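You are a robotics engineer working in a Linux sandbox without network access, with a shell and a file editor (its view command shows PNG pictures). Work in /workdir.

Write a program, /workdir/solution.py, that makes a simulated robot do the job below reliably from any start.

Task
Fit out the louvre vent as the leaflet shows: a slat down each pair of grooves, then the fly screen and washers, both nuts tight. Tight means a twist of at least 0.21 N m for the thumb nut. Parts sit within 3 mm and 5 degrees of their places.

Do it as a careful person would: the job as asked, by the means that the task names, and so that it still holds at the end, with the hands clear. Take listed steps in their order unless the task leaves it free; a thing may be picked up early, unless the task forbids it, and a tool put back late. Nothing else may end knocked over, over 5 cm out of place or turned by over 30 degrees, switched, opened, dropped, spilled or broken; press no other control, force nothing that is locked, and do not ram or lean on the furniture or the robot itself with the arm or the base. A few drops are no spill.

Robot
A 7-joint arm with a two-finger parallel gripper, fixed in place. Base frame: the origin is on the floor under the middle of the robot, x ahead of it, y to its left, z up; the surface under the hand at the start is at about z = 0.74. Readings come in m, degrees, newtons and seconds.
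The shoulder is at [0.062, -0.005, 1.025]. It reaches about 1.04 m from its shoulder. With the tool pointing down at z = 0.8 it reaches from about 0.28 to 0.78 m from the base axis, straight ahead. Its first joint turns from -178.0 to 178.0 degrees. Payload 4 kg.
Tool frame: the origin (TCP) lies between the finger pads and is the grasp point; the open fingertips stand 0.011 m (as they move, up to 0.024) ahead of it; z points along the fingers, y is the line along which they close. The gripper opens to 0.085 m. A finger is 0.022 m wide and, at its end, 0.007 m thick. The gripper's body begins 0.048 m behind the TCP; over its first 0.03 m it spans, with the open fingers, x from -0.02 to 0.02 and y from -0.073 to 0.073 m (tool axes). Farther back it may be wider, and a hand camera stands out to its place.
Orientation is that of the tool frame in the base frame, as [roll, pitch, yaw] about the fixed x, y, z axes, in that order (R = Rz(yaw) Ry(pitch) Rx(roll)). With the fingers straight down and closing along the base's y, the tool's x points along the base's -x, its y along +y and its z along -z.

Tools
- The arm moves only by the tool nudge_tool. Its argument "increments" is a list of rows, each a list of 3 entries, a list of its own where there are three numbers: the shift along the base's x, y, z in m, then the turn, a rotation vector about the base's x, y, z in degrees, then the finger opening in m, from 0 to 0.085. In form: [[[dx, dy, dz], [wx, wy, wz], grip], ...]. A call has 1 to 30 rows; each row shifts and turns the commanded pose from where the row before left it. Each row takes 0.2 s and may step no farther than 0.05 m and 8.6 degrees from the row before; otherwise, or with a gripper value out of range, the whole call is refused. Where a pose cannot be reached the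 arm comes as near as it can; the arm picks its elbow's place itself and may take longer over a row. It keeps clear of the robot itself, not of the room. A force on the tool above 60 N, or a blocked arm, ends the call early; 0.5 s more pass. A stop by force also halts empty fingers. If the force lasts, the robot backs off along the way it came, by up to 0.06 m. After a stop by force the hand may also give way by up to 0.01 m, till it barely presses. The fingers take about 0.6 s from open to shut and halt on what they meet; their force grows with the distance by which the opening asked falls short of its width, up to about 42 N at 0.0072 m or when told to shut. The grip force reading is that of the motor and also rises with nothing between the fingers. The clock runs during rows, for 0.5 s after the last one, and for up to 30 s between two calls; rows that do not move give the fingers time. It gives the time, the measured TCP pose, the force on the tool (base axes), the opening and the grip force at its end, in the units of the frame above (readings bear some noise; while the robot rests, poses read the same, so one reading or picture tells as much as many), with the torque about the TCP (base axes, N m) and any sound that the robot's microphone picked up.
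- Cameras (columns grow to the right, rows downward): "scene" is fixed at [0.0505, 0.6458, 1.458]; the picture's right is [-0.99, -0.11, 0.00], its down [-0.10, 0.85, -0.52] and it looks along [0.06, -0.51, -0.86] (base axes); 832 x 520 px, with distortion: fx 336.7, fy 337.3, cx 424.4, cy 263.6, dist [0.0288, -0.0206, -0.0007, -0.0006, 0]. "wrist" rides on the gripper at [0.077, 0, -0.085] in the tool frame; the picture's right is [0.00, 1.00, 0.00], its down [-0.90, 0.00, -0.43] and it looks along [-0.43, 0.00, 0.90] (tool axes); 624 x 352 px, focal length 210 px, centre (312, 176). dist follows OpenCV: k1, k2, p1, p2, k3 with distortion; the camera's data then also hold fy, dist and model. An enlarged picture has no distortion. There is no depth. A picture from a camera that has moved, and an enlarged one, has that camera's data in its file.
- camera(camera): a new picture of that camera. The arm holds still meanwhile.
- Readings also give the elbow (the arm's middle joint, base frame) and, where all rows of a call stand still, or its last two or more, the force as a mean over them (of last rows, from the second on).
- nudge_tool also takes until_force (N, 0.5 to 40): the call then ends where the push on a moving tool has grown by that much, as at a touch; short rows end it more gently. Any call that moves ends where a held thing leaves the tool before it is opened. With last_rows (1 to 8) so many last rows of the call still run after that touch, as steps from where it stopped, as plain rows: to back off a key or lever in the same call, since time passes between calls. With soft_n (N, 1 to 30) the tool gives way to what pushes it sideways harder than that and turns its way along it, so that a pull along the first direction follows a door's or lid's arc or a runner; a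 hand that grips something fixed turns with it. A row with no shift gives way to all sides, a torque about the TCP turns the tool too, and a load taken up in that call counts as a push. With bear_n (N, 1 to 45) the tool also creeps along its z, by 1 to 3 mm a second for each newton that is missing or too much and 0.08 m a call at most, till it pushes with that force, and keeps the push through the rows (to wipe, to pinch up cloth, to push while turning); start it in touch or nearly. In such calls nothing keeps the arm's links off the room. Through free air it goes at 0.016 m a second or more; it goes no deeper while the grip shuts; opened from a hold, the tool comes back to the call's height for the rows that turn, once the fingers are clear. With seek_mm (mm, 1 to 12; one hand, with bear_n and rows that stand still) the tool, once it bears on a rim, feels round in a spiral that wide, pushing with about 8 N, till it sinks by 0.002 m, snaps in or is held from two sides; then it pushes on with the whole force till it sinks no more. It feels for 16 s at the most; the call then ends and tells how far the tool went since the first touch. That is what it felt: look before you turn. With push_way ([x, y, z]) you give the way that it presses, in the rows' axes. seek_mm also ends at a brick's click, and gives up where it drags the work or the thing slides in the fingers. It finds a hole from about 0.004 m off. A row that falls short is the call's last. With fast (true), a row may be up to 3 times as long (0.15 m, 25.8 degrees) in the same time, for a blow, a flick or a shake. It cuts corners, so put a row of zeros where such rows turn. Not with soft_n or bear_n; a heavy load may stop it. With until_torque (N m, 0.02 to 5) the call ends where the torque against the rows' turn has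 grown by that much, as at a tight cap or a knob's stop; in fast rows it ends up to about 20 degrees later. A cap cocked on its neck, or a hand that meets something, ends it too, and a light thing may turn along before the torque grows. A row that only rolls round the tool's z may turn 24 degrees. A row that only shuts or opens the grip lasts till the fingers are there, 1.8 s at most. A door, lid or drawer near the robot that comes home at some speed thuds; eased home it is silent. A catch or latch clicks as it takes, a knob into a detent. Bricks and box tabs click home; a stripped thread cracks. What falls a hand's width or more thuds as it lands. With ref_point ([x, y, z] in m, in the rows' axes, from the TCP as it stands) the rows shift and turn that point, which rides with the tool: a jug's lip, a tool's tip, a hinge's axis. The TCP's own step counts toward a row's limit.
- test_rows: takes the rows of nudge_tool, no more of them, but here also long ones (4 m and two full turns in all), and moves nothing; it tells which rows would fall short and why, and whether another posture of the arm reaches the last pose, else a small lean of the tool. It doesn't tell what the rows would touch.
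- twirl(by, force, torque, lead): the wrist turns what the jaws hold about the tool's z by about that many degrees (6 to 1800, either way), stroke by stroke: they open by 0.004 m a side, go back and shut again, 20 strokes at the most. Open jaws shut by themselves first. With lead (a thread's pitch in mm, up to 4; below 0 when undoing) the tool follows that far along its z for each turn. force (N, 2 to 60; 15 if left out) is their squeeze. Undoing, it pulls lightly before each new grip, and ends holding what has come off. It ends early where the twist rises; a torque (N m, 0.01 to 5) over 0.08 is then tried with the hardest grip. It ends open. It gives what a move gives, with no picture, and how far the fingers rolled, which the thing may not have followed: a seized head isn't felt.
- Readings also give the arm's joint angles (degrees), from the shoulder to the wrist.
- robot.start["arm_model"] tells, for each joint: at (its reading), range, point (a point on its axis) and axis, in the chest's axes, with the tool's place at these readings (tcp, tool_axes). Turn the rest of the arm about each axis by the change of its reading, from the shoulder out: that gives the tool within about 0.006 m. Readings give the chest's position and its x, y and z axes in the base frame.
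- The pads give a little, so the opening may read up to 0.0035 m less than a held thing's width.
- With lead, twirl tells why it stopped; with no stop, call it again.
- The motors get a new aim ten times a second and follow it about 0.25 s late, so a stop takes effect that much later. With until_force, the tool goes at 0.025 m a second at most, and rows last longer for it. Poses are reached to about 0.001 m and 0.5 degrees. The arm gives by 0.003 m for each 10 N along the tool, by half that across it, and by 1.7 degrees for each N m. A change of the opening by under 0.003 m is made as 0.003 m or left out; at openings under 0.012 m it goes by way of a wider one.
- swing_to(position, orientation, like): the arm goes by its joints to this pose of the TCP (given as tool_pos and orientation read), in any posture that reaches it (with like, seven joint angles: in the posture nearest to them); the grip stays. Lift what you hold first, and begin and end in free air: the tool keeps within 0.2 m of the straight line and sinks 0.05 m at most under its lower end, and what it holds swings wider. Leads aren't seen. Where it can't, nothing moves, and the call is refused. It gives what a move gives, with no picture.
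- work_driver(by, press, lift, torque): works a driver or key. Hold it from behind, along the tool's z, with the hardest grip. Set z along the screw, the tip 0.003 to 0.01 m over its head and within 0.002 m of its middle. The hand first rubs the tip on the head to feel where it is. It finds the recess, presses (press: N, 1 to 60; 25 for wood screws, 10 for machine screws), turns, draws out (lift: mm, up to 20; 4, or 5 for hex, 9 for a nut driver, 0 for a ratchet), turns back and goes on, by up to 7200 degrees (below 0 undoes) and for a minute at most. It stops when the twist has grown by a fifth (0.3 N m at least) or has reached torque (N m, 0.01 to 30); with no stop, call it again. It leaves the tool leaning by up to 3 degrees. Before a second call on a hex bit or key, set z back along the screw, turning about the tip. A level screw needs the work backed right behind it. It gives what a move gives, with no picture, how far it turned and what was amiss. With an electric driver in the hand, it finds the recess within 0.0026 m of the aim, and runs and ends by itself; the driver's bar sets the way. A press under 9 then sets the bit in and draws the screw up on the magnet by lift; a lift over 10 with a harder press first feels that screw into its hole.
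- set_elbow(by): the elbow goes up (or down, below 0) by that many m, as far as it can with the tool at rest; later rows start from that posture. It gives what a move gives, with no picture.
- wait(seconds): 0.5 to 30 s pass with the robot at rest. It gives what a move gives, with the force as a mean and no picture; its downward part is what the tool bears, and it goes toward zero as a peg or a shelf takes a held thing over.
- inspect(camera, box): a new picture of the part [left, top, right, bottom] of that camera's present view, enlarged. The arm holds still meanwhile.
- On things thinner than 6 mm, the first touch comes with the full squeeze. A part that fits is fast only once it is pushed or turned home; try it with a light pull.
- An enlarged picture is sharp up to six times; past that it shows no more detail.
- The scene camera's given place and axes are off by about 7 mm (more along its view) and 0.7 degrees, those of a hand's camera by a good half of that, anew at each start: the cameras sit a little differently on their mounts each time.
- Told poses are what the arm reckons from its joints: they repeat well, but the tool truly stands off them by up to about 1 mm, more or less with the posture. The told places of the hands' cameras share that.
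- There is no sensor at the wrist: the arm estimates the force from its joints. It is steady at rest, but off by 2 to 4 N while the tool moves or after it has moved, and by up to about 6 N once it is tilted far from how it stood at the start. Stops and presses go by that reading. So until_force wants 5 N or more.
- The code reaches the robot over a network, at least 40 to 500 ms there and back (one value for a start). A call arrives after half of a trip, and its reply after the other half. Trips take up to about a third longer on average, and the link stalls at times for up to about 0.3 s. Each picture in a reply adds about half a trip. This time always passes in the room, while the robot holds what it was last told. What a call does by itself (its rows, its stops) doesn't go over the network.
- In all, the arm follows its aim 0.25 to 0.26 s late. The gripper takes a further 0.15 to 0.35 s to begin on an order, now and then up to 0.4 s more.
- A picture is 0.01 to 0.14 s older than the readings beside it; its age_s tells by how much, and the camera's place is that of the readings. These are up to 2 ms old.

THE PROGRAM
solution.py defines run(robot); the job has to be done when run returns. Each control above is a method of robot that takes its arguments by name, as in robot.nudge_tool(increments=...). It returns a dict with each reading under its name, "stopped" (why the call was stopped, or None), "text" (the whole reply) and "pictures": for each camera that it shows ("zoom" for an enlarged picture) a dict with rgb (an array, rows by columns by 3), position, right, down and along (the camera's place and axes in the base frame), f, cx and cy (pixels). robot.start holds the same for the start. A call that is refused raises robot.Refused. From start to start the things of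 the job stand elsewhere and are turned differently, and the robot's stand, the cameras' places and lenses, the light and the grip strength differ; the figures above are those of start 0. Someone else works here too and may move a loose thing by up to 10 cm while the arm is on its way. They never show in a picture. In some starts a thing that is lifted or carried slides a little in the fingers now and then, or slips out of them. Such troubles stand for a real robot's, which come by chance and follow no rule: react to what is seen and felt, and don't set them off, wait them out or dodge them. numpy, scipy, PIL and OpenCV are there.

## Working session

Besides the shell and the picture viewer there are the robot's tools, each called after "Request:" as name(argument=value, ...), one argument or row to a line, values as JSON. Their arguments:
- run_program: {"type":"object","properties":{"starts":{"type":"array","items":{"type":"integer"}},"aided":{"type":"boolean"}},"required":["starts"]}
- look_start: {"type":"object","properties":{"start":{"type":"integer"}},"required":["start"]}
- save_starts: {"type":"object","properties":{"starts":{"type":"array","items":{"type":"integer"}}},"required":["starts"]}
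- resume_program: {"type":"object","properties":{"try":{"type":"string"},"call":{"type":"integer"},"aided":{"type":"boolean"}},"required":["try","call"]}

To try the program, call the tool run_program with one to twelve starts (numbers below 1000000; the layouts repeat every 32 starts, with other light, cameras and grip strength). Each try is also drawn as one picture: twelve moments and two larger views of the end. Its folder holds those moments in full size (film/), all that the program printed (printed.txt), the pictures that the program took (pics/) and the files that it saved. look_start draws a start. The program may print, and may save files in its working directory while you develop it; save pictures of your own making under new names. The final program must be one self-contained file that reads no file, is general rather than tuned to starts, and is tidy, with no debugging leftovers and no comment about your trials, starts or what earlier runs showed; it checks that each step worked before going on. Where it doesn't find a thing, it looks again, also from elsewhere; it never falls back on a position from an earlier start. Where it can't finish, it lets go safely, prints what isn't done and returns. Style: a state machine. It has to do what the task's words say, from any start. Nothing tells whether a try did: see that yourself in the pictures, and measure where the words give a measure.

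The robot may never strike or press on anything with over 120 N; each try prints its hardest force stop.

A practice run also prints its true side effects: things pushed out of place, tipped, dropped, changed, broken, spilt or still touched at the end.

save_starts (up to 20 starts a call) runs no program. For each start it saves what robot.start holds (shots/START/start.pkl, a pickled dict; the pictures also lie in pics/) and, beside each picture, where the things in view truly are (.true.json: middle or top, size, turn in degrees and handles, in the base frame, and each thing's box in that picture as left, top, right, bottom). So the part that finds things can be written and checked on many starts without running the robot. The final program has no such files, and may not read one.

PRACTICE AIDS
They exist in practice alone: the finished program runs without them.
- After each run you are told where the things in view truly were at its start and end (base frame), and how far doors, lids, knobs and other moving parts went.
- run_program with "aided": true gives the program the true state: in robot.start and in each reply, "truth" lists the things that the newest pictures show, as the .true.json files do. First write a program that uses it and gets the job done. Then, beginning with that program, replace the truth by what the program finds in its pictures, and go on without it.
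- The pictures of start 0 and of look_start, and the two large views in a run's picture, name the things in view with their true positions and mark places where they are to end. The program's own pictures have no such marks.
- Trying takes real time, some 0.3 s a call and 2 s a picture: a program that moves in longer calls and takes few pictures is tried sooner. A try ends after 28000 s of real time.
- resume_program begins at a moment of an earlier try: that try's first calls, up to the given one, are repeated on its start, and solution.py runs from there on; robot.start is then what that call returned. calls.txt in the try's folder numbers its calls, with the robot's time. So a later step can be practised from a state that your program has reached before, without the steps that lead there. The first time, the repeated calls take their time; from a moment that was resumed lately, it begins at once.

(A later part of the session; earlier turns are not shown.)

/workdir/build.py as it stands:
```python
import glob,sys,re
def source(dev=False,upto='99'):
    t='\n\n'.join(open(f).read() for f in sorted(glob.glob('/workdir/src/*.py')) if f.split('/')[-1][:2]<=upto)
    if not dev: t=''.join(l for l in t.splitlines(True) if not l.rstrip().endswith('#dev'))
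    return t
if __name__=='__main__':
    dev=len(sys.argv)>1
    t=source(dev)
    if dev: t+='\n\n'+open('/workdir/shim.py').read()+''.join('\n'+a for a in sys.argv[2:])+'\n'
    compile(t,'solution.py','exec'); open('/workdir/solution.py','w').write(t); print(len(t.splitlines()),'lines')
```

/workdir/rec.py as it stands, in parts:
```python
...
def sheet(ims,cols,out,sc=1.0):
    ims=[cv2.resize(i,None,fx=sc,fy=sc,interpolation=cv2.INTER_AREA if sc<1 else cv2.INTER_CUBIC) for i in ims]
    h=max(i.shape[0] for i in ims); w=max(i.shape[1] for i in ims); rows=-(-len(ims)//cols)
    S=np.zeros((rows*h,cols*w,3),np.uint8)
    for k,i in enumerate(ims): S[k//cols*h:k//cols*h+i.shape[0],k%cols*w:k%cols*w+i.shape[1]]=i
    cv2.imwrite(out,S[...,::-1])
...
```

Request:
run_program(
  starts=[124,125,126,127,128,129,130,131,132,133,134,135],
  aided=false,
)

```text
start 124: the program ran to its end; ended at 1268 s after 540 calls; force stops 0; side effects: none; picture: runs/037_start124/film.png
truly, at the start (base frame, m): louvre slat middle [0.333, 0.508, 0.775], turned -84.0 degrees; louvre slat middle [0.379, 0.513, 0.775], turned -84.0 degrees; louvre slat middle [0.425, 0.517, 0.775], turned -84.0 degrees; louvre slat middle [0.47, 0.522, 0.775], turned -84.0 degrees; louvre slat middle [0.516, 0.527, 0.775], turned -84.0 degrees; louvre slat middle [0.562, 0.532, 0.775], turned -84.0 degrees; fly screen middle [0.413, -0.115, 0.755], turned 92.0 degrees; rubber washer middle [0.563, 0.042, 0.744], turned 173.0 degrees; rubber washer middle [0.659, 0.026, 0.744], turned -177.0 degrees; thumb nut middle [0.641, -0.134, 0.748], turned 135.0 degrees; thumb nut middle [0.582, -0.049, 0.748], turned 79.0 degrees; louvre frame middle [0.45, 0.2, 0.782], turned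 -90.0 degrees; leaflet middle [0.805, 0.187, 0.873], turned -91.0 degrees; slat rack middle [0.448, 0.52, 0.753], turned -84.0 degrees
truly, at the end (base frame, m): louvre slat middle [0.365, 0.2, 0.77], turned 90.0 degrees; louvre slat middle [0.399, 0.201, 0.77], turned 90.0 degrees; louvre slat middle [0.433, 0.2, 0.77], turned 90.0 degrees; louvre slat middle [0.467, 0.201, 0.77], turned 90.0 degrees; louvre slat middle [0.501, 0.2, 0.77], turned 90.0 degrees; louvre slat middle [0.535, 0.2, 0.77], turned 90.0 degrees; fly screen middle [0.449, 0.199, 0.81], turned 90.0 degrees; rubber washer middle [0.449, 0.087, 0.807], turned -16.0 degrees; rubber washer middle [0.45, 0.313, 0.807], turned -59.0 degrees; thumb nut middle [0.45, 0.086, 0.819], turned -166.0 degrees; thumb nut middle [0.45, 0.314, 0.819], turned -47.0 degrees; louvre frame middle [0.45, 0.2, 0.782], turned -90.0 degrees; leaflet middle [0.805, 0.187, 0.873], turned -91.0 degrees
done: six slats, the fly screen and both washers are in place, and both nuts are tight

start 125: the program ran to its end; ended at 1334 s after 563 calls; force stops 0; side effects: none; picture: runs/037_start125/film.png
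truly, at the start (base frame, m): louvre slat middle [0.4, 0.568, 0.775], turned -114.0 degrees; louvre slat middle [0.442, 0.549, 0.775], turned -114.0 degrees; louvre slat middle [0.484, 0.53, 0.775], turned -114.0 degrees; louvre slat middle [0.526, 0.511, 0.775], turned -114.0 degrees; louvre slat middle [0.568, 0.492, 0.775], turned -114.0 degrees; louvre slat middle [0.61, 0.474, 0.775], turned -114.0 degrees; fly screen middle [0.447, -0.133, 0.755], turned 179.0 degrees; rubber washer middle [0.618, -0.144, 0.744], turned 82.0 degrees; rubber washer middle [0.664, -0.041, 0.744], turned 164.0 degrees; thumb nut middle [0.641, 0.3, 0.748], turned -134.0 degrees; thumb nut middle [0.663, -0.193, 0.748], turned 26.0 degrees; louvre frame middle [0.45, 0.2, 0.782], turned -90.0 degrees; slat rack middle [0.505, 0.521, 0.753], turned -114.0 degrees
truly, at the end (base frame, m): louvre slat middle [0.365, 0.2, 0.77], turned 90.0 degrees; louvre slat middle [0.399, 0.199, 0.77], turned 90.0 degrees; louvre slat middle [0.433, 0.201, 0.77], turned 90.0 degrees; louvre slat middle [0.535, 0.2, 0.77], turned 90.0 degrees; louvre slat middle [0.501, 0.2, 0.77], turned 90.0 degrees; louvre slat middle [0.467, 0.2, 0.77], turned 90.0 degrees; fly screen middle [0.45, 0.2, 0.81], turned 90.0 degrees; rubber washer middle [0.45, 0.087, 0.807], turned -170.0 degrees; rubber washer middle [0.451, 0.314, 0.807], turned 22.0 degrees; thumb nut middle [0.45, 0.314, 0.819], turned 96.0 degrees; thumb nut middle [0.45, 0.086, 0.819], turned 107.0 degrees; louvre frame middle [0.45, 0.2, 0.782], turned -90.0 degrees; leaflet middle [0.798, 0.201, 0.873], turned -90.0 degrees
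setback: the part slipped out of the fingers
done: six slats, the fly screen and both washers are in place, and both nuts are tight

start 126: the program ran to its end; ended at 1265 s after 534 calls; force stops 0; side effects: none; picture: runs/037_start126/film.png
truly, at the start (base frame, m): louvre slat middle [0.341, 0.515, 0.775], turned -94.0 degrees; louvre slat middle [0.387, 0.511, 0.775], turned -94.0 degrees; louvre slat middle [0.432, 0.508, 0.775], turned -94.0 degrees; louvre slat middle [0.478, 0.504, 0.775], turned -94.0 degrees; louvre slat middle [0.524, 0.501, 0.775], turned -94.0 degrees; louvre slat middle [0.57, 0.497, 0.775], turned -94.0 degrees; fly screen middle [0.4, -0.097, 0.755], turned -86.0 degrees; rubber washer middle [0.638, 0.281, 0.744], turned 12.0 degrees; rubber washer middle [0.577, -0.056, 0.744], turned 105.0 degrees; thumb nut middle [0.589, -0.31, 0.748], turned -112.0 degrees; thumb nut middle [0.686, -0.059, 0.748], turned 85.0 degrees; louvre frame middle [0.45, 0.2, 0.782], turned -90.0 degrees
truly, at the end (base frame, m): louvre slat middle [0.365, 0.199, 0.77], turned 90.0 degrees; louvre slat middle [0.399, 0.2, 0.77], turned 90.0 degrees; louvre slat middle [0.433, 0.2, 0.77], turned 90.0 degrees; louvre slat middle [0.467, 0.201, 0.77], turned 90.0 degrees; louvre slat middle [0.501, 0.2, 0.77], turned 90.0 degrees; louvre slat middle [0.535, 0.199, 0.77], turned 90.0 degrees; fly screen middle [0.45, 0.2, 0.81], turned -90.0 degrees; rubber washer middle [0.45, 0.086, 0.807], turned 106.0 degrees; rubber washer middle [0.449, 0.314, 0.807], turned 19.0 degrees; thumb nut middle [0.45, 0.086, 0.819], turned -18.0 degrees; thumb nut middle [0.45, 0.314, 0.819], turned 96.0 degrees; louvre frame middle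 [0.45, 0.2, 0.782], turned -90.0 degrees; leaflet middle [0.79, 0.201, 0.873], turned -95.0 degrees
done: six slats, the fly screen and both washers are in place, and both nuts are tight

start 127: the program ran to its end; ended at 1310 s after 606 calls; force stops 0; side effects: none; picture: runs/037_start127/film.png
truly, at the start (base frame, m): louvre slat middle [0.294, 0.493, 0.775], turned -91.0 degrees; louvre slat middle [0.34, 0.492, 0.775], turned -91.0 degrees; louvre slat middle [0.386, 0.492, 0.775], turned -91.0 degrees; louvre slat middle [0.432, 0.491, 0.775], turned -91.0 degrees; louvre slat middle [0.478, 0.491, 0.775], turned -91.0 degrees; louvre slat middle [0.524, 0.49, 0.775], turned -91.0 degrees; fly screen middle [0.345, -0.105, 0.755], turned -84.0 degrees; rubber washer middle [0.592, 0.194, 0.744], turned 26.0 degrees; rubber washer middle [0.535, -0.125, 0.744], turned -91.0 degrees; thumb nut middle [0.564, 0.02, 0.748], turned 52.0 degrees; thumb nut middle [0.59, -0.063, 0.748], turned 33.0 degrees; louvre frame middle [0.4, 0.2, 0.782], turned -90.0 degrees; leaflet middle [0.764, 0.228, 0.873], turned -91.0 degrees; slat rack middle [0.409, 0.492, 0.753], turned -91.0 degrees
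truly, at the end (base frame, m): louvre slat middle [0.315, 0.2, 0.77], turned 90.0 degrees; louvre slat middle [0.349, 0.201, 0.77], turned 90.0 degrees; louvre slat middle [0.383, 0.2, 0.77], turned 90.0 degrees; louvre slat middle [0.417, 0.2, 0.77], turned 90.0 degrees; louvre slat middle [0.451, 0.199, 0.77], turned 90.0 degrees; louvre slat middle [0.485, 0.199, 0.77], turned 90.0 degrees; fly screen middle [0.401, 0.2, 0.81], turned -90.0 degrees; rubber washer middle [0.4, 0.313, 0.807], turned -66.0 degrees; rubber washer middle [0.399, 0.086, 0.807], turned 21.0 degrees; thumb nut middle [0.4, 0.086, 0.819], turned 43.0 degrees; thumb nut middle [0.4, 0.314, 0.819], turned -77.0 degrees; louvre frame middle [0.4, 0.2, 0.782], turned -90.0 degrees; leaflet middle [0.764, 0.228, 0.873], turned -91.0 degrees
setback: the nut is not where it was
done: six slats, the fly screen and both washers are in place, and both nuts are tight

start 128: the program ran to its end; ended at 1272 s after 534 calls; force stops 0; side effects: none; picture: runs/037_start128/film.png
truly, at the start (base frame, m): louvre slat middle [0.312, 0.433, 0.775], turned -93.0 degrees; louvre slat middle [0.358, 0.43, 0.775], turned -93.0 degrees; louvre slat middle [0.404, 0.428, 0.775], turned -93.0 degrees; louvre slat middle [0.45, 0.426, 0.775], turned -93.0 degrees; louvre slat middle [0.496, 0.423, 0.775], turned -93.0 degrees; louvre slat middle [0.542, 0.421, 0.775], turned -93.0 degrees; fly screen middle [0.444, -0.16, 0.755], turned -94.0 degrees; rubber washer middle [0.668, -0.256, 0.744], turned 113.0 degrees; rubber washer middle [0.636, 0.091, 0.744], turned 62.0 degrees; thumb nut middle [0.684, -0.162, 0.748], turned -6.0 degrees; thumb nut middle [0.663, -0.037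, 0.748], turned -91.0 degrees; louvre frame middle [0.45, 0.15, 0.782], turned -90.0 degrees; slat rack middle [0.427, 0.427, 0.753], turned -93.0 degrees; leaflet middle [0.78, 0.228, 0.873], turned -86.0 degrees
truly, at the end (base frame, m): louvre slat middle [0.365, 0.151, 0.77], turned 90.0 degrees; louvre slat middle [0.399, 0.15, 0.77], turned 90.0 degrees; louvre slat middle [0.433, 0.15, 0.77], turned 90.0 degrees; louvre slat middle [0.467, 0.15, 0.77], turned 90.0 degrees; louvre slat middle [0.501, 0.15, 0.77], turned 90.0 degrees; louvre slat middle [0.535, 0.15, 0.77], turned 90.0 degrees; fly screen middle [0.449, 0.15, 0.81], turned -90.0 degrees; rubber washer middle [0.449, 0.036, 0.807], turned -125.0 degrees; rubber washer middle [0.45, 0.263, 0.807], turned -23.0 degrees; thumb nut middle [0.45, 0.264, 0.819], turned -104.0 degrees; thumb nut middle [0.45, 0.036, 0.819], turned -14.0 degrees; louvre frame middle [0.45, 0.15, 0.782], turned -90.0 degrees; leaflet middle [0.78, 0.228, 0.873], turned -86.0 degrees
done: six slats, the fly screen and both washers are in place, and both nuts are tight

start 129: the program ran to its end; ended at 1313 s after 560 calls; force stops 0; side effects: none; picture: runs/037_start129/film.png
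truly, at the start (base frame, m): louvre slat middle [0.428, 0.331, 0.775], turned -89.0 degrees; louvre slat middle [0.474, 0.331, 0.775], turned -89.0 degrees; louvre slat middle [0.52, 0.332, 0.775], turned -89.0 degrees; louvre slat middle [0.566, 0.333, 0.775], turned -89.0 degrees; louvre slat middle [0.612, 0.334, 0.775], turned -89.0 degrees; louvre slat middle [0.658, 0.335, 0.775], turned -89.0 degrees; fly screen middle [0.472, -0.271, 0.755], turned -174.0 degrees; rubber washer middle [0.723, 0.014, 0.744], turned -65.0 degrees; rubber washer middle [0.723, -0.098, 0.744], turned -22.0 degrees; thumb nut middle [0.646, -0.287, 0.748], turned 137.0 degrees; thumb nut middle [0.721, -0.038, 0.748], turned 56.0 degrees; louvre frame middle [0.5, 0.05, 0.782], turned -90.0 degrees; leaflet middle [0.863, -0.015, 0.873], turned -91.0 degrees; slat rack middle [0.543, 0.333, 0.753], turned -89.0 degrees
truly, at the end (base frame, m): louvre slat middle [0.415, 0.049, 0.77], turned 90.0 degrees; louvre slat middle [0.449, 0.049, 0.77], turned 90.0 degrees; louvre slat middle [0.483, 0.05, 0.77], turned 90.0 degrees; louvre slat middle [0.517, 0.051, 0.77], turned 90.0 degrees; louvre slat middle [0.551, 0.05, 0.77], turned 90.0 degrees; louvre slat middle [0.585, 0.051, 0.77], turned 90.0 degrees; fly screen middle [0.501, 0.05, 0.81], turned -90.0 degrees; rubber washer middle [0.5, -0.063, 0.807], turned -22.0 degrees; rubber washer middle [0.5, 0.164, 0.807], turned -67.0 degrees; thumb nut middle [0.5, -0.064, 0.819], turned -134.0 degrees; thumb nut middle [0.5, 0.164, 0.819], turned 134.0 degrees; louvre frame middle [0.5, 0.05, 0.782], turned -90.0 degrees; leaflet middle [0.863, -0.015, 0.873], turned -91.0 degrees
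done: six slats, the fly screen and both washers are in place, and both nuts are tight

start 130: the program ran to its end; ended at 1272 s after 513 calls; force stops 0; side effects: none; picture: runs/037_start130/film.png
truly, at the start (base frame, m): louvre slat middle [0.397, 0.421, 0.775], turned -75.0 degrees; louvre slat middle [0.441, 0.433, 0.775], turned -75.0 degrees; louvre slat middle [0.486, 0.445, 0.775], turned -75.0 degrees; louvre slat middle [0.53, 0.457, 0.775], turned -75.0 degrees; louvre slat middle [0.574, 0.469, 0.775], turned -75.0 degrees; louvre slat middle [0.619, 0.481, 0.775], turned -75.0 degrees; fly screen middle [0.456, -0.151, 0.755], turned -85.0 degrees; rubber washer middle [0.721, -0.263, 0.744], turned 11.0 degrees; rubber washer middle [0.697, -0.163, 0.744], turned 28.0 degrees; thumb nut middle [0.753, -0.183, 0.748], turned -40.0 degrees; thumb nut middle [0.653, -0.34, 0.748], turned -112.0 degrees; louvre frame middle [0.5, 0.15, 0.782], turned -90.0 degrees; leaflet middle [0.819, 0.127, 0.873], turned -78.0 degrees
truly, at the end (base frame, m): louvre slat middle [0.415, 0.149, 0.77], turned 90.0 degrees; louvre slat middle [0.449, 0.15, 0.77], turned 90.0 degrees; louvre slat middle [0.483, 0.151, 0.77], turned 90.0 degrees; louvre slat middle [0.517, 0.15, 0.77], turned 90.0 degrees; louvre slat middle [0.551, 0.15, 0.77], turned 90.0 degrees; louvre slat middle [0.585, 0.149, 0.77], turned 90.0 degrees; fly screen middle [0.5, 0.15, 0.81], turned -90.0 degrees; rubber washer middle [0.499, 0.036, 0.807], turned 114.0 degrees; rubber washer middle [0.5, 0.263, 0.807], turned -47.0 degrees; thumb nut middle [0.5, 0.264, 0.819], turned -135.0 degrees; thumb nut middle [0.5, 0.036, 0.819], turned -14.0 degrees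; louvre frame middle [0.5, 0.15, 0.782], turned -90.0 degrees; leaflet middle [0.819, 0.127, 0.873], turned -78.0 degrees
done: six slats, the fly screen and both washers are in place, and both nuts are tight

start 131: the program ran to its end; ended at 1891 s after 1241 calls; force stops 0; side effects: none; picture: runs/037_start131/film.png
truly, at the start (base frame, m): louvre slat middle [0.345, 0.493, 0.775], turned -97.0 degrees; louvre slat middle [0.391, 0.487, 0.775], turned -97.0 degrees; louvre slat middle [0.437, 0.482, 0.775], turned -97.0 degrees; louvre slat middle [0.482, 0.476, 0.775], turned -97.0 degrees; louvre slat middle [0.528, 0.471, 0.775], turned -97.0 degrees; louvre slat middle [0.574, 0.465, 0.775], turned -97.0 degrees; fly screen middle [0.436, -0.137, 0.755], turned -92.0 degrees; rubber washer middle [0.757, -0.087, 0.744], turned 150.0 degrees; rubber washer middle [0.604, -0.092, 0.744], turned -78.0 degrees; thumb nut middle [0.716, -0.231, 0.748], turned -160.0 degrees; thumb nut middle [0.608, -0.245, 0.748], turned -163.0 degrees; louvre frame middle [0.45, 0.15, 0.782], turned -90.0 degrees; leaflet middle [0.794, 0.26, 0.873], turned -84.0 degrees; slat rack middle [0.46, 0.479, 0.753], turned -97.0 degrees
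truly, at the end (base frame, m): louvre slat middle [0.365, 0.15, 0.77], turned 90.0 degrees; louvre slat middle [0.399, 0.149, 0.77], turned 90.0 degrees; louvre slat middle [0.433, 0.15, 0.77], turned 90.0 degrees; louvre slat middle [0.467, 0.15, 0.77], turned 90.0 degrees; louvre slat middle [0.501, 0.151, 0.77], turned 90.0 degrees; louvre slat middle [0.535, 0.149, 0.77], turned 90.0 degrees; fly screen middle [0.449, 0.15, 0.81], turned -90.0 degrees; rubber washer middle [0.757, -0.087, 0.744], turned 150.0 degrees; rubber washer middle [0.604, -0.092, 0.744], turned -78.0 degrees; thumb nut middle [0.716, -0.231, 0.748], turned -160.0 degrees; thumb nut middle [0.608, -0.245, 0.748], turned -163.0 degrees; louvre frame middle [0.45, 0.15, 0.782], turned -90.0 degrees; slat rack middle [0.46, 0.479, 0.753], turned -97.0 degrees
setback: no washer is to be seen
setback: no washer is to be seen
setback: no washer is to be seen
setback: no washer is to be seen
setback: no washer is to be seen
setback: no washer is to be seen
setback: no washer is to be seen
setback: no washer is to be seen
setback: no washer is to be seen
not done: left washer, left nut, tightening the left nut, right washer, right nut, tightening the right nut

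start 132: the program ran to its end; ended at 1367 s after 544 calls; force stops 0; side effects: none; picture: runs/037_start132/film.png
truly, at the start (base frame, m): louvre slat middle [0.388, 0.349, 0.775], turned -89.0 degrees; louvre slat middle [0.434, 0.35, 0.775], turned -89.0 degrees; louvre slat middle [0.48, 0.351, 0.775], turned -89.0 degrees; louvre slat middle [0.526, 0.352, 0.775], turned -89.0 degrees; louvre slat middle [0.572, 0.354, 0.775], turned -89.0 degrees; louvre slat middle [0.618, 0.355, 0.775], turned -89.0 degrees; fly screen middle [0.503, -0.224, 0.755], turned -88.0 degrees; rubber washer middle [0.711, 0.134, 0.744], turned 145.0 degrees; rubber washer middle [0.755, -0.231, 0.744], turned 124.0 degrees; thumb nut middle [0.542, -0.418, 0.748], turned -72.0 degrees; thumb nut middle [0.749, -0.291, 0.748], turned -160.0 degrees; louvre frame middle [0.5, 0.05, 0.782], turned -90.0 degrees
truly, at the end (base frame, m): louvre slat middle [0.449, 0.049, 0.77], turned 90.0 degrees; louvre slat middle [0.415, 0.05, 0.77], turned 90.0 degrees; louvre slat middle [0.483, 0.051, 0.77], turned 90.0 degrees; louvre slat middle [0.517, 0.05, 0.77], turned 90.0 degrees; louvre slat middle [0.551, 0.05, 0.77], turned 90.0 degrees; louvre slat middle [0.585, 0.051, 0.77], turned 90.0 degrees; fly screen middle [0.5, 0.05, 0.81], turned -90.0 degrees; rubber washer middle [0.5, -0.063, 0.807], turned 67.0 degrees; rubber washer middle [0.5, 0.164, 0.807], turned 31.0 degrees; thumb nut middle [0.5, 0.164, 0.819], turned -166.0 degrees; thumb nut middle [0.5, -0.064, 0.819], turned -75.0 degrees; louvre frame middle [0.5, 0.05, 0.782], turned -90.0 degrees; leaflet middle [0.849, 0.03, 0.873], turned -91.0 degrees
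done: six slats, the fly screen and both washers are in place, and both nuts are tight

start 133: the program ran to its end; ended at 1312 s after 551 calls; force stops 0; side effects: none; picture: runs/037_start133/film.png
truly, at the start (base frame, m): louvre slat middle [0.431, 0.443, 0.775], turned -96.0 degrees; louvre slat middle [0.477, 0.438, 0.775], turned -96.0 degrees; louvre slat middle [0.523, 0.434, 0.775], turned -96.0 degrees; louvre slat middle [0.568, 0.429, 0.775], turned -96.0 degrees; louvre slat middle [0.614, 0.425, 0.775], turned -96.0 degrees; louvre slat middle [0.66, 0.42, 0.775], turned -96.0 degrees; fly screen middle [0.498, -0.175, 0.755], turned -88.0 degrees; rubber washer middle [0.704, -0.083, 0.744], turned 50.0 degrees; rubber washer middle [0.693, -0.028, 0.744], turned 174.0 degrees; thumb nut middle [0.752, 0.109, 0.748], turned 11.0 degrees; thumb nut middle [0.698, -0.14, 0.748], turned 6.0 degrees; louvre frame middle [0.55, 0.15, 0.782], turned -90.0 degrees
truly, at the end (base frame, m): louvre slat middle [0.533, 0.15, 0.77], turned 90.0 degrees; louvre slat middle [0.465, 0.15, 0.77], turned 90.0 degrees; louvre slat middle [0.499, 0.149, 0.77], turned 90.0 degrees; louvre slat middle [0.567, 0.149, 0.77], turned 90.0 degrees; louvre slat middle [0.601, 0.15, 0.77], turned 90.0 degrees; louvre slat middle [0.635, 0.151, 0.77], turned 90.0 degrees; fly screen middle [0.55, 0.149, 0.81], turned -90.0 degrees; rubber washer middle [0.549, 0.264, 0.807], turned 32.0 degrees; rubber washer middle [0.55, 0.037, 0.807], turned -7.0 degrees; thumb nut middle [0.55, 0.036, 0.819], turned -106.0 degrees; thumb nut middle [0.55, 0.264, 0.819], turned -104.0 degrees; louvre frame middle [0.55, 0.15, 0.782], turned -90.0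 degrees; leaflet middle [0.898, 0.091, 0.873], turned -86.0 degrees
done: six slats, the fly screen and both washers are in place, and both nuts are tight

start 134: the program ran to its end; ended at 1275 s after 526 calls; force stops 0; side effects: none; picture: runs/037_start134/film.png
truly, at the start (base frame, m): louvre slat middle [0.32, 0.304, 0.775], turned -99.0 degrees; louvre slat middle [0.365, 0.297, 0.775], turned -99.0 degrees; louvre slat middle [0.41, 0.29, 0.775], turned -99.0 degrees; louvre slat middle [0.456, 0.283, 0.775], turned -99.0 degrees; louvre slat middle [0.501, 0.276, 0.775], turned -99.0 degrees; louvre slat middle [0.547, 0.268, 0.775], turned -99.0 degrees; fly screen middle [0.379, -0.335, 0.755], turned -67.0 degrees; rubber washer middle [0.608, -0.225, 0.744], turned -47.0 degrees; rubber washer middle [0.663, -0.242, 0.744], turned 4.0 degrees; thumb nut middle [0.664, -0.407, 0.748], turned -56.0 degrees; thumb nut middle [0.608, -0.174, 0.748], turned -118.0 degrees; slat rack middle [0.433, 0.286, 0.753], turned -99.0 degrees; leaflet middle [0.74, 0.088, 0.873], turned -88.0 degrees; louvre frame middle [0.4, 0.0, 0.782], turned -90.0 degrees
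truly, at the end (base frame, m): louvre slat middle [0.485, 0.0, 0.77], turned 90.0 degrees; louvre slat middle [0.451, 0.0, 0.77], turned 90.0 degrees; louvre slat middle [0.417, 0.001, 0.77], turned 90.0 degrees; louvre slat middle [0.383, 0.0, 0.77], turned 90.0 degrees; louvre slat middle [0.349, 0.001, 0.77], turned 90.0 degrees; louvre slat middle [0.315, 0.0, 0.77], turned 90.0 degrees; fly screen middle [0.4, 0.0, 0.81], turned -90.0 degrees; rubber washer middle [0.4, -0.113, 0.807], turned 133.0 degrees; rubber washer middle [0.4, 0.114, 0.807], turned -67.0 degrees; thumb nut middle [0.4, -0.114, 0.819], turned 42.0 degrees; thumb nut middle [0.4, 0.114, 0.819], turned 136.0 degrees; louvre frame middle [0.4, 0.0, 0.782], turned -90.0 degrees; leaflet middle [0.74, 0.088, 0.873], turned -88.0 degrees
done: six slats, the fly screen and both washers are in place, and both nuts are tight

start 135: the program ran to its end; ended at 1452 s after 647 calls; force stops 0; side effects: none; picture: runs/037_start135/film.png
truly, at the start (base frame, m): louvre slat middle [0.336, 0.282, 0.775], turned -71.0 degrees; louvre slat middle [0.38, 0.297, 0.775], turned -71.0 degrees; louvre slat middle [0.423, 0.312, 0.775], turned -71.0 degrees; louvre slat middle [0.467, 0.327, 0.775], turned -71.0 degrees; louvre slat middle [0.51, 0.342, 0.775], turned -71.0 degrees; louvre slat middle [0.554, 0.357, 0.775], turned -71.0 degrees; fly screen middle [0.432, -0.326, 0.755], turned -107.0 degrees; rubber washer middle [0.635, -0.305, 0.744], turned 15.0 degrees; rubber washer middle [0.724, -0.394, 0.744], turned 130.0 degrees; thumb nut middle [0.627, -0.165, 0.748], turned -103.0 degrees; thumb nut middle [0.625, -0.234, 0.748], turned 22.0 degrees; louvre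 frame middle [0.45, 0.0, 0.782], turned -90.0 degrees; slat rack middle [0.445, 0.32, 0.753], turned -71.0 degrees; leaflet middle [0.779, 0.026, 0.873], turned -92.0 degrees
truly, at the end (base frame, m): louvre slat middle [0.535, 0.0, 0.77], turned 90.0 degrees; louvre slat middle [0.501, 0.001, 0.77], turned 90.0 degrees; louvre slat middle [0.399, 0.0, 0.77], turned 90.0 degrees; louvre slat middle [0.365, -0.001, 0.77], turned 90.0 degrees; louvre slat middle [0.433, 0.0, 0.77], turned 90.0 degrees; louvre slat middle [0.467, 0.0, 0.77], turned 90.0 degrees; fly screen middle [0.45, 0.0, 0.81], turned -90.0 degrees; rubber washer middle [0.45, 0.113, 0.807], turned -44.0 degrees; rubber washer middle [0.45, -0.114, 0.807], turned -113.0 degrees; thumb nut middle [0.45, 0.114, 0.819], turned -15.0 degrees; thumb nut middle [0.45, -0.114, 0.819], turned 103.0 degrees; louvre frame middle [0.45, 0.0, 0.782], turned -90.0 degrees; leaflet middle [0.779, 0.026, 0.873], turned -92.0 degrees
done: six slats, the fly screen and both washers are in place, and both nuts are tight
```

```bash
cd /workdir; ls runs/037_start131 | head; ls runs/037_start131/pics | wc -l; ls runs/037_start131/pics | tail -8; grep -E "camera|inspect" runs/037_start131/calls.txt | awk '{printf "%s:%s:%s ",$1,$2,substr($4,1,1)}' | cut -c900-3200; cat runs/037_start131/pics/$(ls runs/037_start131/pics | grep json | tail -1)
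```

```text
calls.txt
film
film.png
pics
printed.txt
solution.py
1534
993_zoom.json
993_zoom.png
994_zoom.json
994_zoom.png
995_zoom.json
995_zoom.png
996_zoom.json
996_zoom.png
:c 295:576.0:i 297:578.9:i 308:609.0:c 309:609.8:i 315:629.6:c 316:630.5:i 319:634.9:c 320:635.6:i 323:639.4:i 329:657.5:c 330:658.3:i 332:661.4:c 341:671.7:i 343:674.5:i 354:704.7:c 355:705.4:i 361:726.2:c 362:727.1:i 366:733.0:c 367:733.6:i 370:737.6:i 375:754.1:c 376:754.9:i 378:758.0:c 387:768.3:i 399:804.3:i 400:804.9:i 404:813.0:c 405:813.7:i 410:826.5:i 411:827.2:i 415:835.3:c 416:836.0:i 418:839.1:c 427:849.4:i 429:852.3:i 435:864.0:c 436:864.7:i 440:875.2:c 443:899.3:c 446:904.4:c 451:917.0:c 452:917.9:i 453:918.6:i 454:919.5:c 465:935.6:c 467:938.8:c 469:942.1:c 470:942.8:i 471:943.8:i 472:945.1:i 474:948.5:c 476:953.1:c 477:953.9:i 478:955.0:i 479:955.9:i 480:957.0:i 481:958.3:i 482:959.2:i 483:960.0:i 484:960.8:i 485:961.7:i 488:967.2:c 491:973.6:c 492:974.4:i 493:975.4:i 494:976.6:i 495:977.6:i 496:978.7:i 499:986.8:c 500:987.5:i 501:988.5:i 502:989.3:i 503:990.1:i 504:990.9:i 507:998.4:c 508:999.0:i 509:999.7:i 510:1000.8:i 511:1002.0:i 512:1003.0:i 513:1004.1:i 514:1004.9:i 515:1005.8:i 516:1006.6:i 517:1007.5:i 518:1008.2:i 519:1009.0:i 520:1009.8:i 521:1010.7:i 522:1011.3:i 523:1012.4:i 524:1013.5:i 525:1014.6:i 526:1015.8:i 527:1016.6:i 528:1017.5:i 529:1018.3:i 530:1019.1:i 531:1020.1:i 532:1021.0:i 533:1021.8:i 534:1022.6:i 535:1023.3:i 536:1024.4:i 537:1025.5:i 538:1026.5:i 539:1027.6:i 540:1028.4:i 541:1029.2:i 542:1030.0:i 543:1030.9:i 544:1031.6:i 545:1032.4:i 546:1033.2:i 550:1038.7:c 551:1039.3:c 553:1043.4:c 555:1046.8:c 556:1047.6:i 557:1048.7:i 558:1049.8:i 559:1050.5:i 561:1054.0:c 563:1058.5:c 564:1059.3:i 565:1060.3:i 566:1061.4:i 567:1062.3:i 568:1063.4:i 569:1064.3:i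 570:1065.1:i 571:1066.0:i 572:1066.8:i 575:1072.5:c 578:1078.8:c 579:1079.6:i 580:1080.7:i 581:1081.7:i 582:1082.7:i 583:1083.9:i 586:1091.6:c 587:1092.3:i 588:1093.5:i 589:1094.3:i 590:1095.2:i 591:1096.1:i 594:1104.0:c 595:1104.7:i 596:1105.4:i 597:1106.7:i 598:1107.9:i 599:1109.0:i 600:1110.1:i 601:1110.9:i 602:1111.7:i 603:1112.6:i 604:1113.4:i 605:1114.2:i 606:1115.0:i 607:1115.8:i 608:1116.7:i 609:1117.4:i 610:1118.5:i 611:1119.7:i 612:1120.9:i 613:1122.0:i 614:1122.9:i 615:1123.8:i 616:1124.7:i 617:1125.5:i 618:1126.3:i 619:1127.1:i 620:1127.9:i 621:1128.8:i 622:1129.5:i 623:1130.8:i 624:1131.9:i 625:1133.0:i 626:1134.1:i 627:1135.0:i 628:1135.8:i 629:1136.6
{"position": [0.3476, -0.3493, 1.1002], "right": [-0.7713, -0.6364, -0.0012], "down": [-0.6171, 0.7474, 0.2461], "along": [-0.1557, 0.1906, -0.9692], "f": 1255.3, "cx": -469.6, "cy": 1050.0, "age_s": 0.036}
```

```bash
cd /workdir; python - <<'E'
import cv2,glob,numpy as np
from rec import sheet
ims=[]
for n in (467,469,470,471,472,474,476,477,478):
    f=[f for f in glob.glob('runs/037_start131/pics/%03d_*.png'%n)][0]
    im=cv2.imread(f)[...,::-1].copy(); cv2.putText(im,str(n),(5,22),0,0.7,(255,255,0),2); ims.append(im)
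sheet(ims,3,'v1.png',0.85)
E
```

```text
Traceback (most recent call last):
  File "<stdin>", line 5, in <module>
IndexError: list index out of range
```

View /workdir/v1.png

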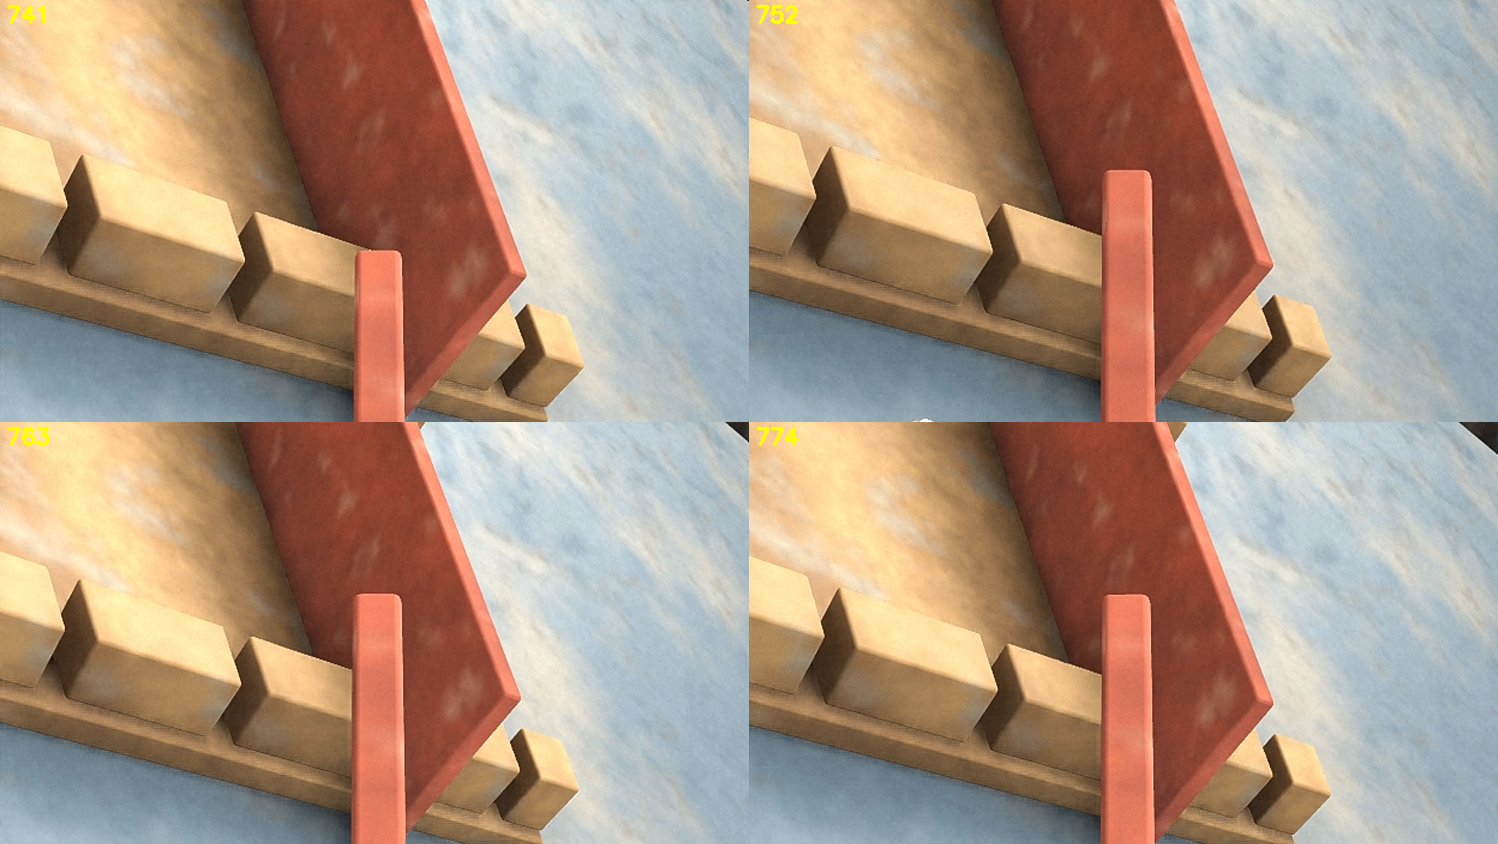

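```bash
cd /workdir; cat > fin.py <<'E'
"""pictures of a try of the final build, by call number"""
import glob,os,json,cv2,numpy as np
def pics(tag):
    d='/workdir/runs/'+tag
    fs=sorted(glob.glob(d+'/pics/*.png'),key=lambda f:int(os.path.basename(f).split('_')[0]))
    return fs,[l.split() for l in open(d+'/calls.txt')]
E
python - <<'E'
from fin import *
fs,calls=pics('037_start131'); print(len(fs),[os.path.basename(f) for f in fs[:8]],calls[:6]); print(len([c for c in calls if c[-1] in('camera','inspect')]))
print([os.path.basename(f) for f in fs[100:125]])
E
```

```text
767 ['000_scene.png', '000_wrist.png', '003_wrist.png', '009_wrist.png', '014_wrist.png', '017_wrist.png', '021_wrist.png', '023_wrist.png'] [['1', '1.4', 's', 'nudge_tool'], ['2', '4.5', 's', 'swing_to'], ['3', '4.9', 's', 'camera'], ['4', '10.5', 's', 'swing_to'], ['5', '14.6', 's', 'swing_to'], ['6', '16.8', 's', 'swing_to']]
765
['415_zoom.png', '419_zoom.png', '424_wrist.png', '425_zoom.png', '427_wrist.png', '436_zoom.png', '449_zoom.png', '450_zoom.png', '454_wrist.png', '455_zoom.png', '461_zoom.png', '462_zoom.png', '466_wrist.png', '467_zoom.png', '469_wrist.png', '478_zoom.png', '480_zoom.png', '487_wrist.png', '488_zoom.png', '492_wrist.png', '495_wrist.png', '498_wrist.png', '504_wrist.png', '505_zoom.png', '506_zoom.png']
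```

```bash
cd /workdir; cat >> fin.py <<'E'
def by_call(tag):
    fs,calls=pics(tag)
    return dict(zip([int(c[0]) for c in calls if c[-1] in('camera','inspect')],fs[2:]))
E
python - <<'E'
from fin import *
from rec import sheet
P=by_call('037_start131'); ims=[]
for n in (467,469,470,471,472,474,476,477,478):
    im=cv2.imread(P[n])[...,::-1].copy(); cv2.putText(im,str(n),(5,22),0,0.7,(255,255,0),2); ims.append(im)
sheet(ims,3,'v2.png',0.85)
E
```

```text
(no output)
```

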